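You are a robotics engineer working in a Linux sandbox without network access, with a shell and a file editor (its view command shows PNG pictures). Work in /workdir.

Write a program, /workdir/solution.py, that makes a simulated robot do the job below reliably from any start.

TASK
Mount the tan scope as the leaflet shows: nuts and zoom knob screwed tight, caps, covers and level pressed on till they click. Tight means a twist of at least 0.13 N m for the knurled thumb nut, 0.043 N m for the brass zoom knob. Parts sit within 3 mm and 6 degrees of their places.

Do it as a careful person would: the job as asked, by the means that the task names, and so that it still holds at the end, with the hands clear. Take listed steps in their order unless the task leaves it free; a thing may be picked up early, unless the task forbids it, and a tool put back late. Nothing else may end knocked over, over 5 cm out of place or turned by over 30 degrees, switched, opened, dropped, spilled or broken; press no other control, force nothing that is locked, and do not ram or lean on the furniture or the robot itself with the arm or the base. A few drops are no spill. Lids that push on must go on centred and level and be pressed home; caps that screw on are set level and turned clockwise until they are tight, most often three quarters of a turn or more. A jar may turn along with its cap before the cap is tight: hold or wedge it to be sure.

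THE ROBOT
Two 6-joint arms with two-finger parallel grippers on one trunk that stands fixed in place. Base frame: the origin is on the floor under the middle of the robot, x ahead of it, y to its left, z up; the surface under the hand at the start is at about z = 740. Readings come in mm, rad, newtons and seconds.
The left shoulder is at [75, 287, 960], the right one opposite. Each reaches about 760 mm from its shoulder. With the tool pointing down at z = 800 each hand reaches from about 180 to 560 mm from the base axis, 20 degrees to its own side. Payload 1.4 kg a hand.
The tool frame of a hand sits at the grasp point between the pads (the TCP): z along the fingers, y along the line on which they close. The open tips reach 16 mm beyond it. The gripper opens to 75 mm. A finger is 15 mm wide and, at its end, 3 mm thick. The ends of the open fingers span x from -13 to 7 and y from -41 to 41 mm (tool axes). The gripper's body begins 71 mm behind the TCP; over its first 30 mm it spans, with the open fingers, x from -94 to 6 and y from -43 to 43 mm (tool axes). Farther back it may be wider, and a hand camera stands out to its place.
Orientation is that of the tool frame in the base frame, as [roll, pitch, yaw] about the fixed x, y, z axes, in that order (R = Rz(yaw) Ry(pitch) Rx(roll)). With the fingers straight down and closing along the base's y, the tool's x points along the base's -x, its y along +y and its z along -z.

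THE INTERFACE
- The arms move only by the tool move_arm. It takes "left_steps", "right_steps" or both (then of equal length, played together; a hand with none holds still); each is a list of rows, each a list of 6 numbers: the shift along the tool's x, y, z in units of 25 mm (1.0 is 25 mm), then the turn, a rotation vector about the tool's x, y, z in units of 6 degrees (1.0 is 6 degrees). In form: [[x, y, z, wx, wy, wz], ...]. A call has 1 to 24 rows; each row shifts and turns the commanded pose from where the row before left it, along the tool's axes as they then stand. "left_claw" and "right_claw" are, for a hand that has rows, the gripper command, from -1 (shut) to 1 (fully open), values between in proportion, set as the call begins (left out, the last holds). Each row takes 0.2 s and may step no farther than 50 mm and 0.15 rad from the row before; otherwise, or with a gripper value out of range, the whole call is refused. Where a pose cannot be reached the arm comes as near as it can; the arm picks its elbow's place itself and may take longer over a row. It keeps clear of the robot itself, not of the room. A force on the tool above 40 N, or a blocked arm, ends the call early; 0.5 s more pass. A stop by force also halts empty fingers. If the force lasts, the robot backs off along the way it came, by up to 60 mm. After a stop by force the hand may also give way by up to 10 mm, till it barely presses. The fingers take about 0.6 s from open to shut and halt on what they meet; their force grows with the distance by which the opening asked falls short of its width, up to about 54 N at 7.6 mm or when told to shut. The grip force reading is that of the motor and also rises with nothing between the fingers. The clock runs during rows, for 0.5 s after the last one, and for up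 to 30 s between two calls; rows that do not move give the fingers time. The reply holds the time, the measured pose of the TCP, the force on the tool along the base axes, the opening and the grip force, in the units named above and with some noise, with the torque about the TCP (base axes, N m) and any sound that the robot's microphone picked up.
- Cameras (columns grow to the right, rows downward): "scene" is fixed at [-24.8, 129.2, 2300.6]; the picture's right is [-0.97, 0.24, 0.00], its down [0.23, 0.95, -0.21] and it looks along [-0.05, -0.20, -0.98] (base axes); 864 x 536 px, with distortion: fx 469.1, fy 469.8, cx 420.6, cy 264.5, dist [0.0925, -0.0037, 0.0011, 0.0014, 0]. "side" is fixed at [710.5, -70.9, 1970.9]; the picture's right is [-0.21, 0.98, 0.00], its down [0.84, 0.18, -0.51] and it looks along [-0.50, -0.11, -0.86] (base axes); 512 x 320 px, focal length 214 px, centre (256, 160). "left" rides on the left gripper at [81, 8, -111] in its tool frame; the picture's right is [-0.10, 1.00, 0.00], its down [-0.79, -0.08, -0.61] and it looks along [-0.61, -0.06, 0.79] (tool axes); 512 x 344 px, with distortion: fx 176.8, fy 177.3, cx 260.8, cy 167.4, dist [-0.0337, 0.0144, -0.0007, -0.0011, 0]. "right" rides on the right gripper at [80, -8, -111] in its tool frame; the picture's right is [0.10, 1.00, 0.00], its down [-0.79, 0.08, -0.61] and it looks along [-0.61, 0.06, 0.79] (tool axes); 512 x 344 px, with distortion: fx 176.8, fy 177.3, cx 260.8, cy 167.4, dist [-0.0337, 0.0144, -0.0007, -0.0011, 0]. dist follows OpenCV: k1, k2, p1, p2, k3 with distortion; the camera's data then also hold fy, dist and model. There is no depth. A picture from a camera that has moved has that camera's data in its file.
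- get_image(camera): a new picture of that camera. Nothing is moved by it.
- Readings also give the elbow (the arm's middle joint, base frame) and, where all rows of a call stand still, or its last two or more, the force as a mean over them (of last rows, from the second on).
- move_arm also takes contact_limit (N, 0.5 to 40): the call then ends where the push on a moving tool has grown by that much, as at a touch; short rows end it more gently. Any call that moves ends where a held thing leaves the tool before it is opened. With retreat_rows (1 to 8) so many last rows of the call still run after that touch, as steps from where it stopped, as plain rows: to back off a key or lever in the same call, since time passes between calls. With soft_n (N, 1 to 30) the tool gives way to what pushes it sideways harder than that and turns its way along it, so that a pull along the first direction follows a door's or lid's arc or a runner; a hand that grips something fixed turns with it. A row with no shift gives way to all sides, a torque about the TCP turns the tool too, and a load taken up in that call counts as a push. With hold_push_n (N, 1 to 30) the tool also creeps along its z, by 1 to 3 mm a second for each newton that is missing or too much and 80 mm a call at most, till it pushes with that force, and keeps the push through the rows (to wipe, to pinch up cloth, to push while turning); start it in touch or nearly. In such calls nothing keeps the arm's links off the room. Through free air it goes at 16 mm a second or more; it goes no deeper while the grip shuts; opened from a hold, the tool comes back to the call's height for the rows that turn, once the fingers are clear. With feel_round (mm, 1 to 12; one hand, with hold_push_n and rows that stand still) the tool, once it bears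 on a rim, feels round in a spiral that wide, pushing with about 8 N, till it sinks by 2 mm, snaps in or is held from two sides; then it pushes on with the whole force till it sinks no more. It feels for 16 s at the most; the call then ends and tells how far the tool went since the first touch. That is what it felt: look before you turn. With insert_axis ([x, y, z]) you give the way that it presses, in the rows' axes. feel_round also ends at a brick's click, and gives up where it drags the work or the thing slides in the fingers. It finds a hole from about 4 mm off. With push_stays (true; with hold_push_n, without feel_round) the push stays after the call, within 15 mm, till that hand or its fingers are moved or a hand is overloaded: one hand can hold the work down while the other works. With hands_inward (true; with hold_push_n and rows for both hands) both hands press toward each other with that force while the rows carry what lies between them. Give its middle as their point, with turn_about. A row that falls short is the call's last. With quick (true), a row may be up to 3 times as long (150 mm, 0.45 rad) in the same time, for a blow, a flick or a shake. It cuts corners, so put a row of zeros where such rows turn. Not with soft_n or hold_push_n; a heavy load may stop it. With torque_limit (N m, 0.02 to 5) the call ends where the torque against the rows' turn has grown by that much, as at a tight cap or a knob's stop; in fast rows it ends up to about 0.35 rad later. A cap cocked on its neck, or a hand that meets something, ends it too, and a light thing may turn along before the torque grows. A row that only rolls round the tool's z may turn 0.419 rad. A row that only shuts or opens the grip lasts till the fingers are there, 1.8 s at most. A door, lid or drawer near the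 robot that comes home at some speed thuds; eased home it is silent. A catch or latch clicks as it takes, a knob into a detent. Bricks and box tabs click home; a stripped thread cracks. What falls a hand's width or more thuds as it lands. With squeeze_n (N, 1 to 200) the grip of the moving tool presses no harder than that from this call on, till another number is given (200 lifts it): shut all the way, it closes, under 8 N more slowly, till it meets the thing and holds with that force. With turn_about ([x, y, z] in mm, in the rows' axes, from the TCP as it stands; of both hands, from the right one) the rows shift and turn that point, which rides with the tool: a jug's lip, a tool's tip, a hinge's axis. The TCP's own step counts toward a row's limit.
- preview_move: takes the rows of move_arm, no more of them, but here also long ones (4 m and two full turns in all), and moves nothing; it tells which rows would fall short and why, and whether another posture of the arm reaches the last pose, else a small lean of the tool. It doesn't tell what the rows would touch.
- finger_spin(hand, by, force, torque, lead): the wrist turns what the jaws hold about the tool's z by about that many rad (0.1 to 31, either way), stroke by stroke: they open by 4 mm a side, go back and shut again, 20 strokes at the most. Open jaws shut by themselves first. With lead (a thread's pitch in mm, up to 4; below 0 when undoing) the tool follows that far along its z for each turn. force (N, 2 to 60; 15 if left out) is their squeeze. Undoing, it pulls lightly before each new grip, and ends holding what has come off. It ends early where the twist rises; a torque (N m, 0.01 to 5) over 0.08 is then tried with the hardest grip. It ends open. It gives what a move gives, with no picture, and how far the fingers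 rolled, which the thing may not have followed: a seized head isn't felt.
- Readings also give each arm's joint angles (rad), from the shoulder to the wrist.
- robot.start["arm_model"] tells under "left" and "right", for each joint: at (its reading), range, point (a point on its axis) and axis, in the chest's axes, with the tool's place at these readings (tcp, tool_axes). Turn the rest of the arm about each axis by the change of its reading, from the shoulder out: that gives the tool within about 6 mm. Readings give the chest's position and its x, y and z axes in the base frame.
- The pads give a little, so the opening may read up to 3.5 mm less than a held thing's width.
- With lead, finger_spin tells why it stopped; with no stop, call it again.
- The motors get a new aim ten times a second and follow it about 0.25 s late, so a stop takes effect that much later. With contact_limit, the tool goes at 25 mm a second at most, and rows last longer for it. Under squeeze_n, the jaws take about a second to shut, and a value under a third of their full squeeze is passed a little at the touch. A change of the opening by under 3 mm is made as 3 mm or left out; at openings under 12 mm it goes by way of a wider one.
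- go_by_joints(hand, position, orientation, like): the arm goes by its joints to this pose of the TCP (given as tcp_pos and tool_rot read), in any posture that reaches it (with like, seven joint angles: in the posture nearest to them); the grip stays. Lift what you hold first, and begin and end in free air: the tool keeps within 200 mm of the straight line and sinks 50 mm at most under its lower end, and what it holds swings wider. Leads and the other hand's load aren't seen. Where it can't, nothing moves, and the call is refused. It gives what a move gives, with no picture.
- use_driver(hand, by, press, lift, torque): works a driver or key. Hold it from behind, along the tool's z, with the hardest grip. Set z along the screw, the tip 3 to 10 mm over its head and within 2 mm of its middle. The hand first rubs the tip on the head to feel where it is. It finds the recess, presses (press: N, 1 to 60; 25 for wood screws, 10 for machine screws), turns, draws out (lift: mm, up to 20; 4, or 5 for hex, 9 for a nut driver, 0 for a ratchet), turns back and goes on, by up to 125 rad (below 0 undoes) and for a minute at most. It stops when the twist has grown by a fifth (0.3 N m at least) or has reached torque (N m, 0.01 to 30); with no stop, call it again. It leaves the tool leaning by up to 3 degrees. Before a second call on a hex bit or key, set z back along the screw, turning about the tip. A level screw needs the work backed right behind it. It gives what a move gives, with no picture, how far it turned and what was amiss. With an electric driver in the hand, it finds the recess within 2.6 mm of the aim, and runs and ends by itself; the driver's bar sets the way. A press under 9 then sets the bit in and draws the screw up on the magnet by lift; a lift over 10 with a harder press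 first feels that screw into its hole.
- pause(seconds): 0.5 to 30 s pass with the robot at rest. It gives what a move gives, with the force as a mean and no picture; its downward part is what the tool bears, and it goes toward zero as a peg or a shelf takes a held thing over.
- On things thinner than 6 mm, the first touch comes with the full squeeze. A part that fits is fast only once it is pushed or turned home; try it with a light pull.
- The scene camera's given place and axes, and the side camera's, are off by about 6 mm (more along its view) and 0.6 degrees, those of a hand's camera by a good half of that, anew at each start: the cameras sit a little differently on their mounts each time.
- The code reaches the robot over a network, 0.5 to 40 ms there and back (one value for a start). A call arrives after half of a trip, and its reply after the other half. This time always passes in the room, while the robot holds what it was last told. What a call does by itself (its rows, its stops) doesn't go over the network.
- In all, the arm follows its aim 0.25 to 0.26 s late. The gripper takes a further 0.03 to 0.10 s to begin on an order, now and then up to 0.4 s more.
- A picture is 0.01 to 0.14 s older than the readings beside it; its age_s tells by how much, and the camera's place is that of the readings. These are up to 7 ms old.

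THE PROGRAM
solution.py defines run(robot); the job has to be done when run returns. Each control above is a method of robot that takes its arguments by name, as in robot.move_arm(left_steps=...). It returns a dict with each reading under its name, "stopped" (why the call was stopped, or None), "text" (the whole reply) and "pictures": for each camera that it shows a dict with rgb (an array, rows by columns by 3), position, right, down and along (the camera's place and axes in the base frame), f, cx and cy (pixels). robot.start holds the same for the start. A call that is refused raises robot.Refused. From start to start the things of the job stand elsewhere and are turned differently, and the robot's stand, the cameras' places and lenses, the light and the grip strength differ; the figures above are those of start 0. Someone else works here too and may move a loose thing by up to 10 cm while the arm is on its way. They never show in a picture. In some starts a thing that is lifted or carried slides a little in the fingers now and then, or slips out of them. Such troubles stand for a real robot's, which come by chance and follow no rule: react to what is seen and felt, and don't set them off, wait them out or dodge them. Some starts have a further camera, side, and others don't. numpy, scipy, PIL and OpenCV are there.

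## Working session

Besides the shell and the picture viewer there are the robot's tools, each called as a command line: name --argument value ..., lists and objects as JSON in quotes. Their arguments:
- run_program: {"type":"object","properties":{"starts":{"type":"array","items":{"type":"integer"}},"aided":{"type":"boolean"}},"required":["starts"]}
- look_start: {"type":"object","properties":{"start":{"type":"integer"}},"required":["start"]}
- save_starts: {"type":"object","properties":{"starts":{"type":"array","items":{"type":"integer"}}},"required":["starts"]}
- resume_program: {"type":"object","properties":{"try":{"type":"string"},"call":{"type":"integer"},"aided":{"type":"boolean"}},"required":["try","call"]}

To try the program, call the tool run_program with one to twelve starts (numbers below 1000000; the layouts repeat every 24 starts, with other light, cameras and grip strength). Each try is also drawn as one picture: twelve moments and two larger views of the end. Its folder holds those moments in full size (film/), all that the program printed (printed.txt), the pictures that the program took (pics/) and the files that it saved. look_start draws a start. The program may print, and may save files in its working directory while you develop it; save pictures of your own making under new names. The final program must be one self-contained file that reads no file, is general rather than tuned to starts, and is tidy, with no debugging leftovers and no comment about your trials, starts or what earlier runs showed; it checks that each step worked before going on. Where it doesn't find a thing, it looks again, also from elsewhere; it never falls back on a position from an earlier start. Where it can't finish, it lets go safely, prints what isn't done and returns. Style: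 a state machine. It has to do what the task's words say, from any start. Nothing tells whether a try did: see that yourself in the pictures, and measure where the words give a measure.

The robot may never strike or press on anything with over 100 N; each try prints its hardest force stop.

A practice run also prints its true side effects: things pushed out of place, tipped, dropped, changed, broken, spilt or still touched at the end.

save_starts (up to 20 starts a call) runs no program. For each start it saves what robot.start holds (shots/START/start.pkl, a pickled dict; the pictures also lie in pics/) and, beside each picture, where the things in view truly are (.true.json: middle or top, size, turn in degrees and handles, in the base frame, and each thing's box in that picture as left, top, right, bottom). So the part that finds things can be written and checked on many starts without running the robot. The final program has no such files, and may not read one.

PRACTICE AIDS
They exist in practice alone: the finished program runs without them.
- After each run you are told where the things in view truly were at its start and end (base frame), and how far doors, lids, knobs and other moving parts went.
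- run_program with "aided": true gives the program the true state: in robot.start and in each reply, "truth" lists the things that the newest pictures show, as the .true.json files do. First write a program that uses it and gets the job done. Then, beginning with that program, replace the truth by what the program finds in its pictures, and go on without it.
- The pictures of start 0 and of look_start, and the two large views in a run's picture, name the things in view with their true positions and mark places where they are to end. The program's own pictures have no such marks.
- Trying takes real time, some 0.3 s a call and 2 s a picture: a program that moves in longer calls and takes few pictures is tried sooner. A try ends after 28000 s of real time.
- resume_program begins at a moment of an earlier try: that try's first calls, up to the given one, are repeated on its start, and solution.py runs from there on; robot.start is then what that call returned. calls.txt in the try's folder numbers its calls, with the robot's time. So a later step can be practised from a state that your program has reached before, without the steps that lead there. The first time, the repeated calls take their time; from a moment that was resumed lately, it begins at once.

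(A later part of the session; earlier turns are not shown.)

View /tmp/left_125.png

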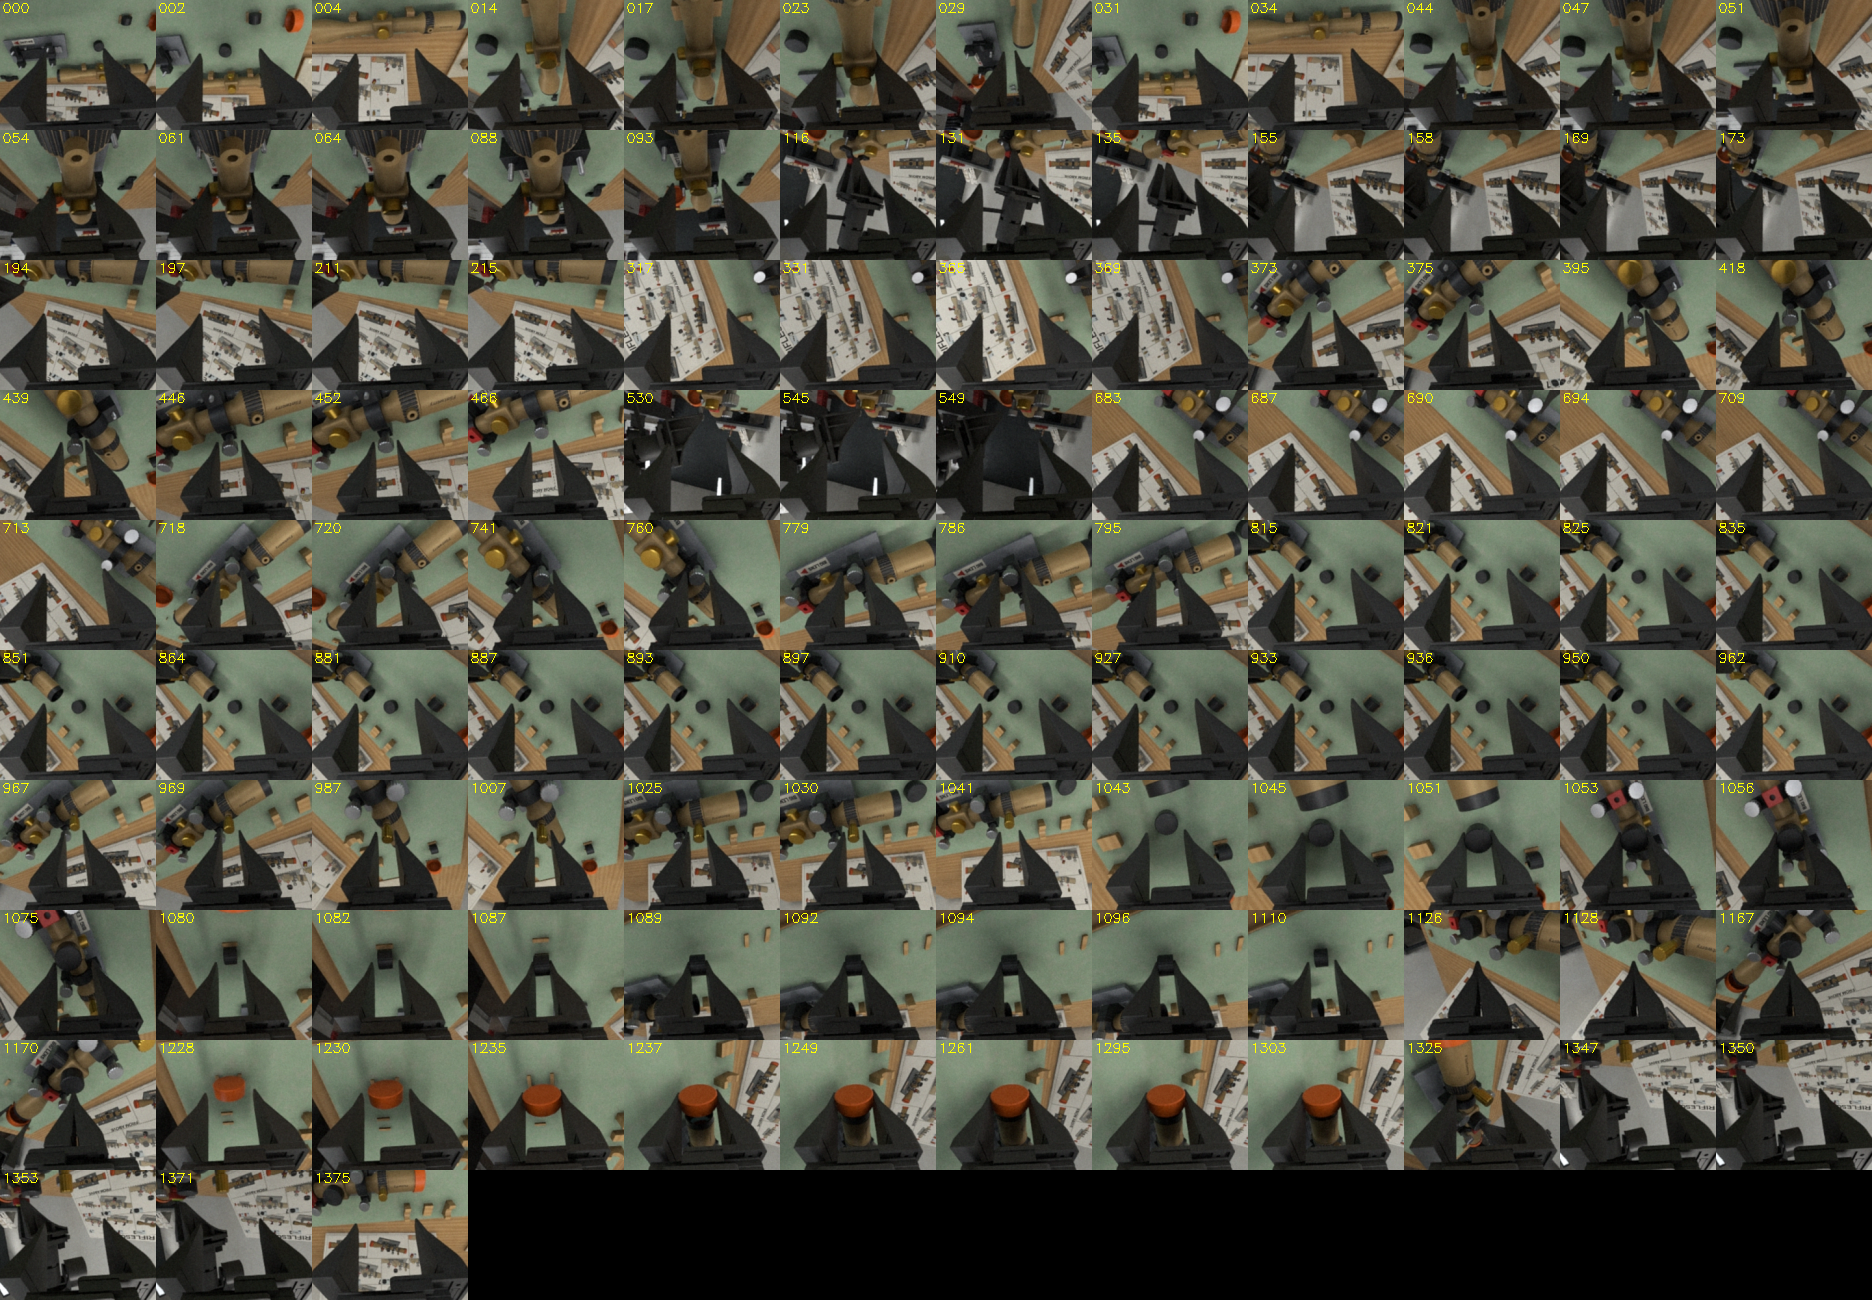

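View /tmp/left_129.png

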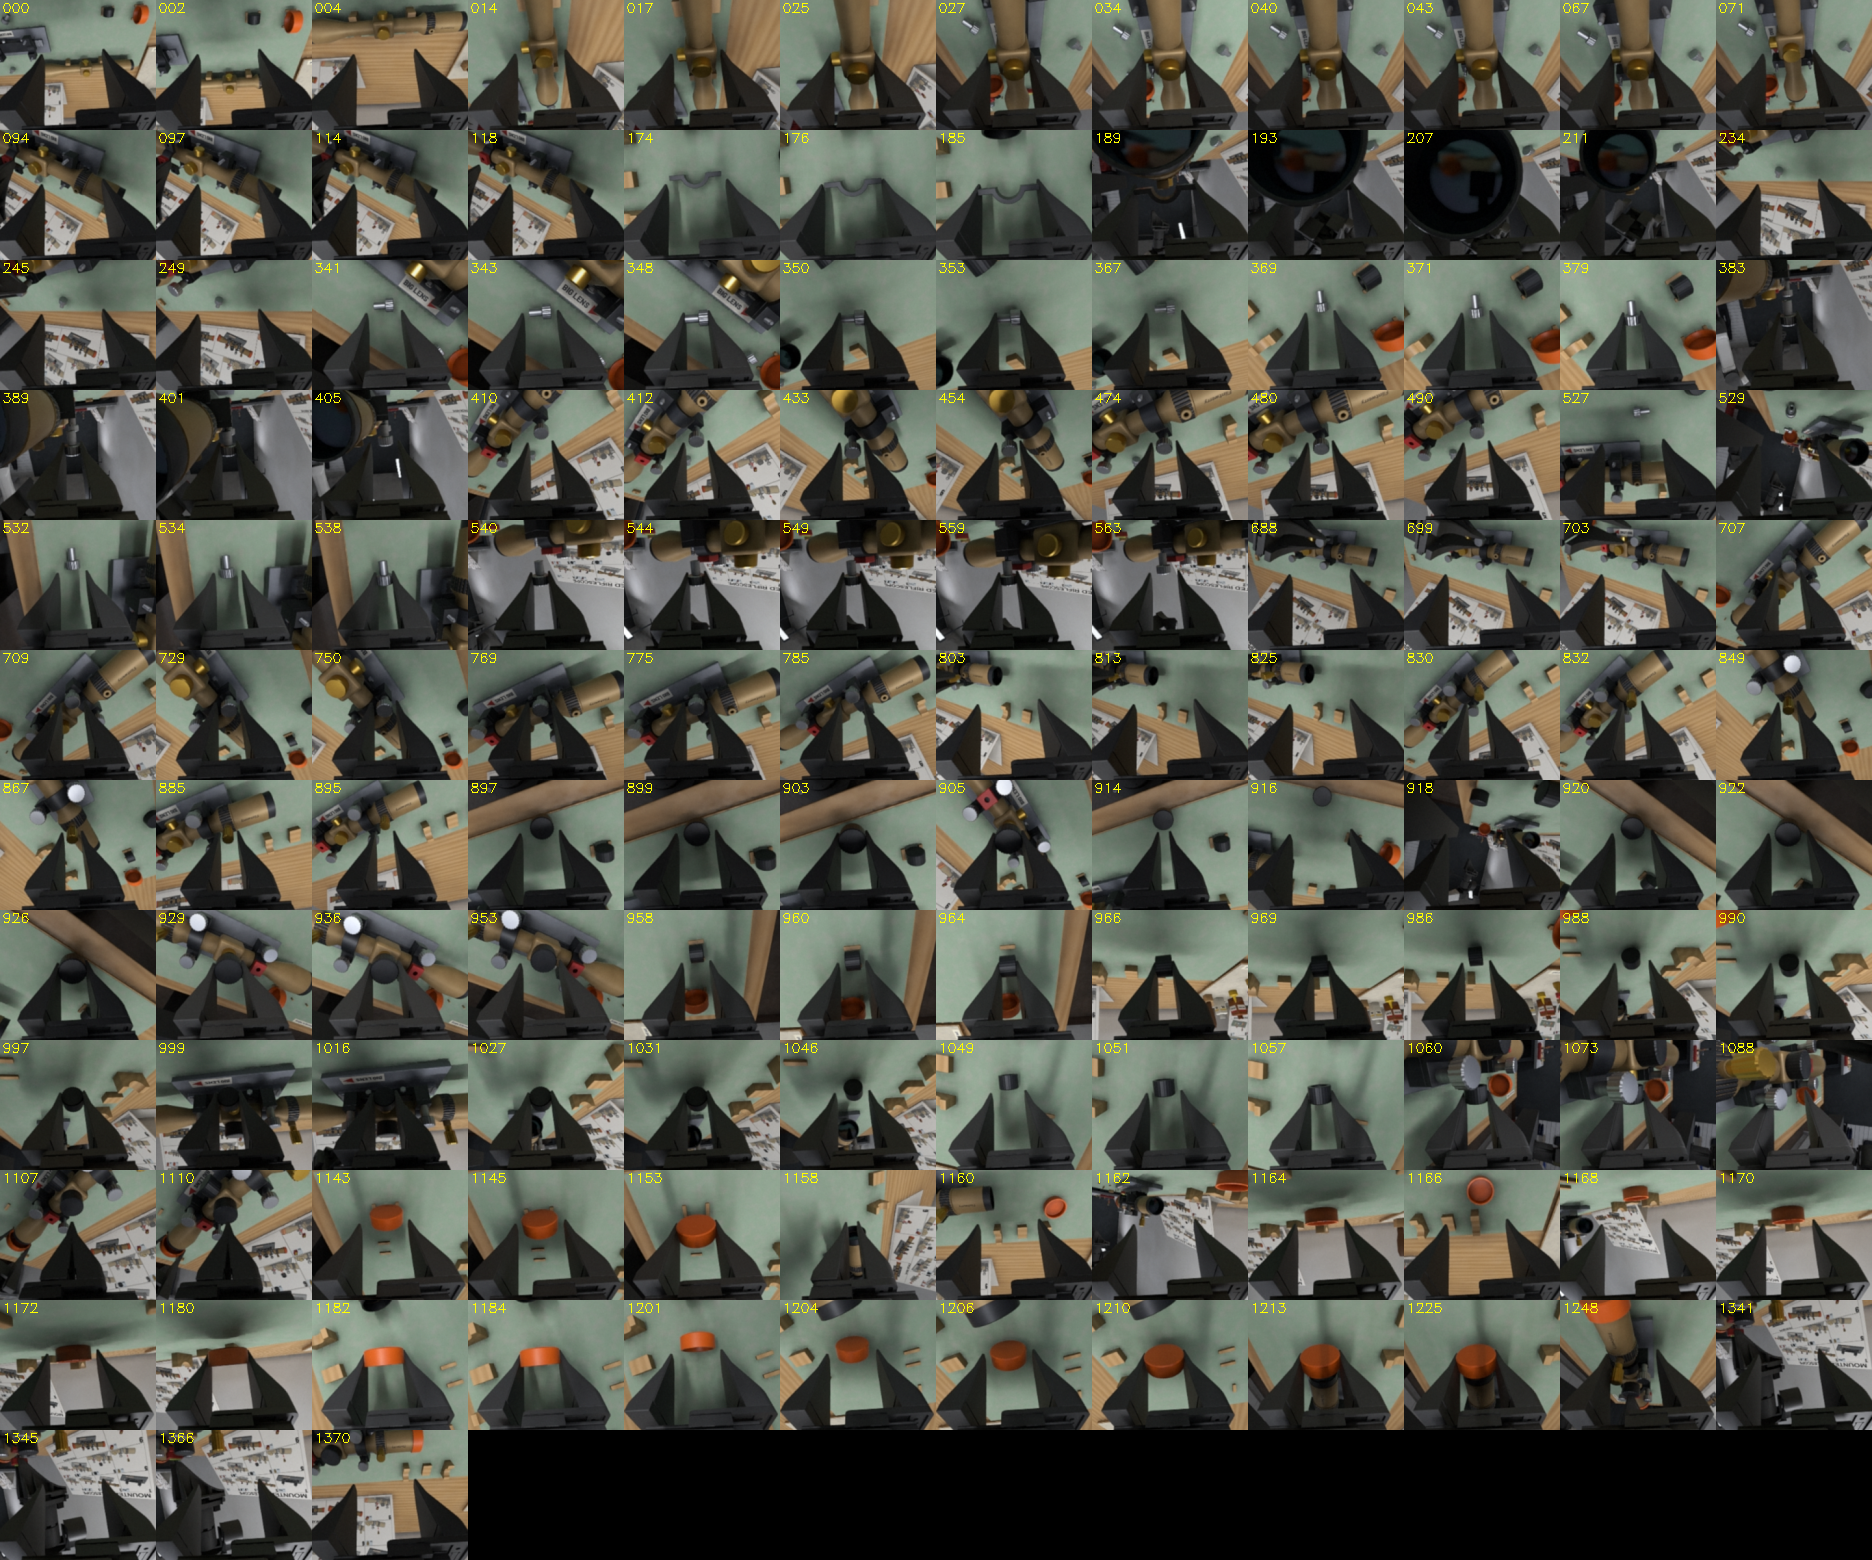

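View /tmp/left_130.png

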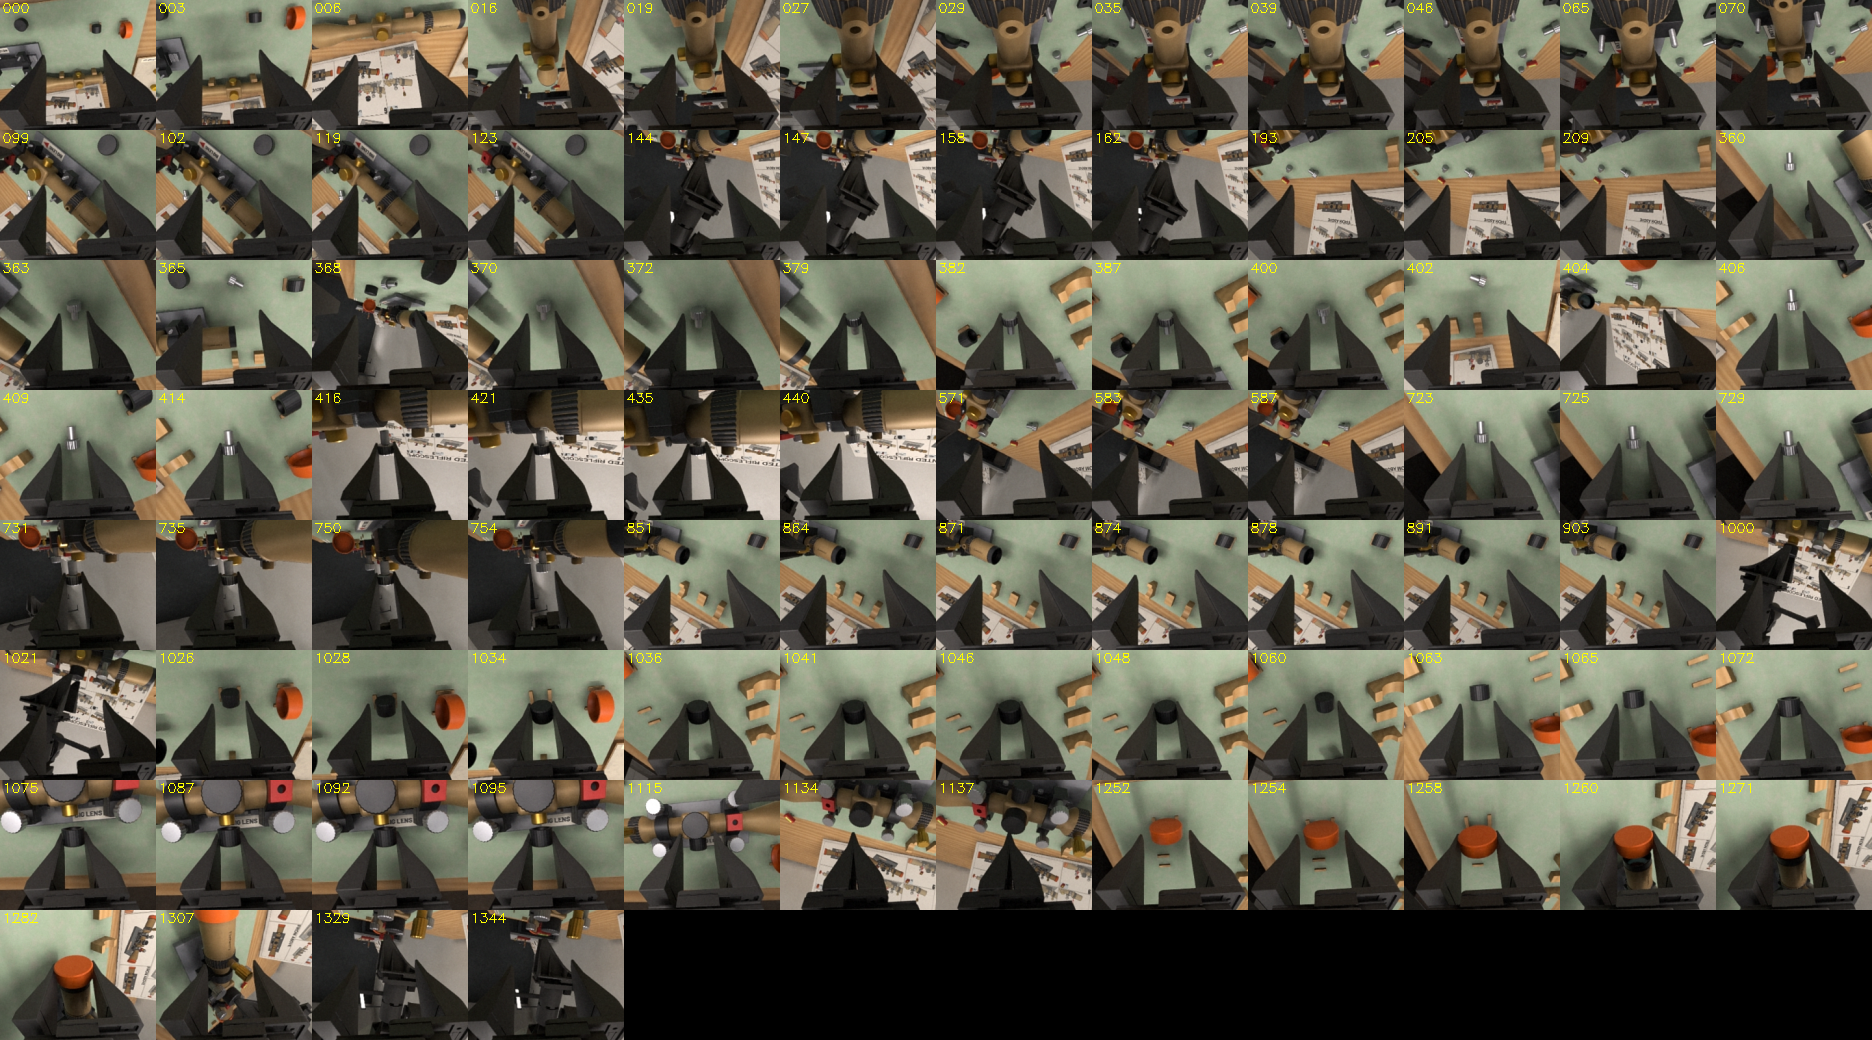

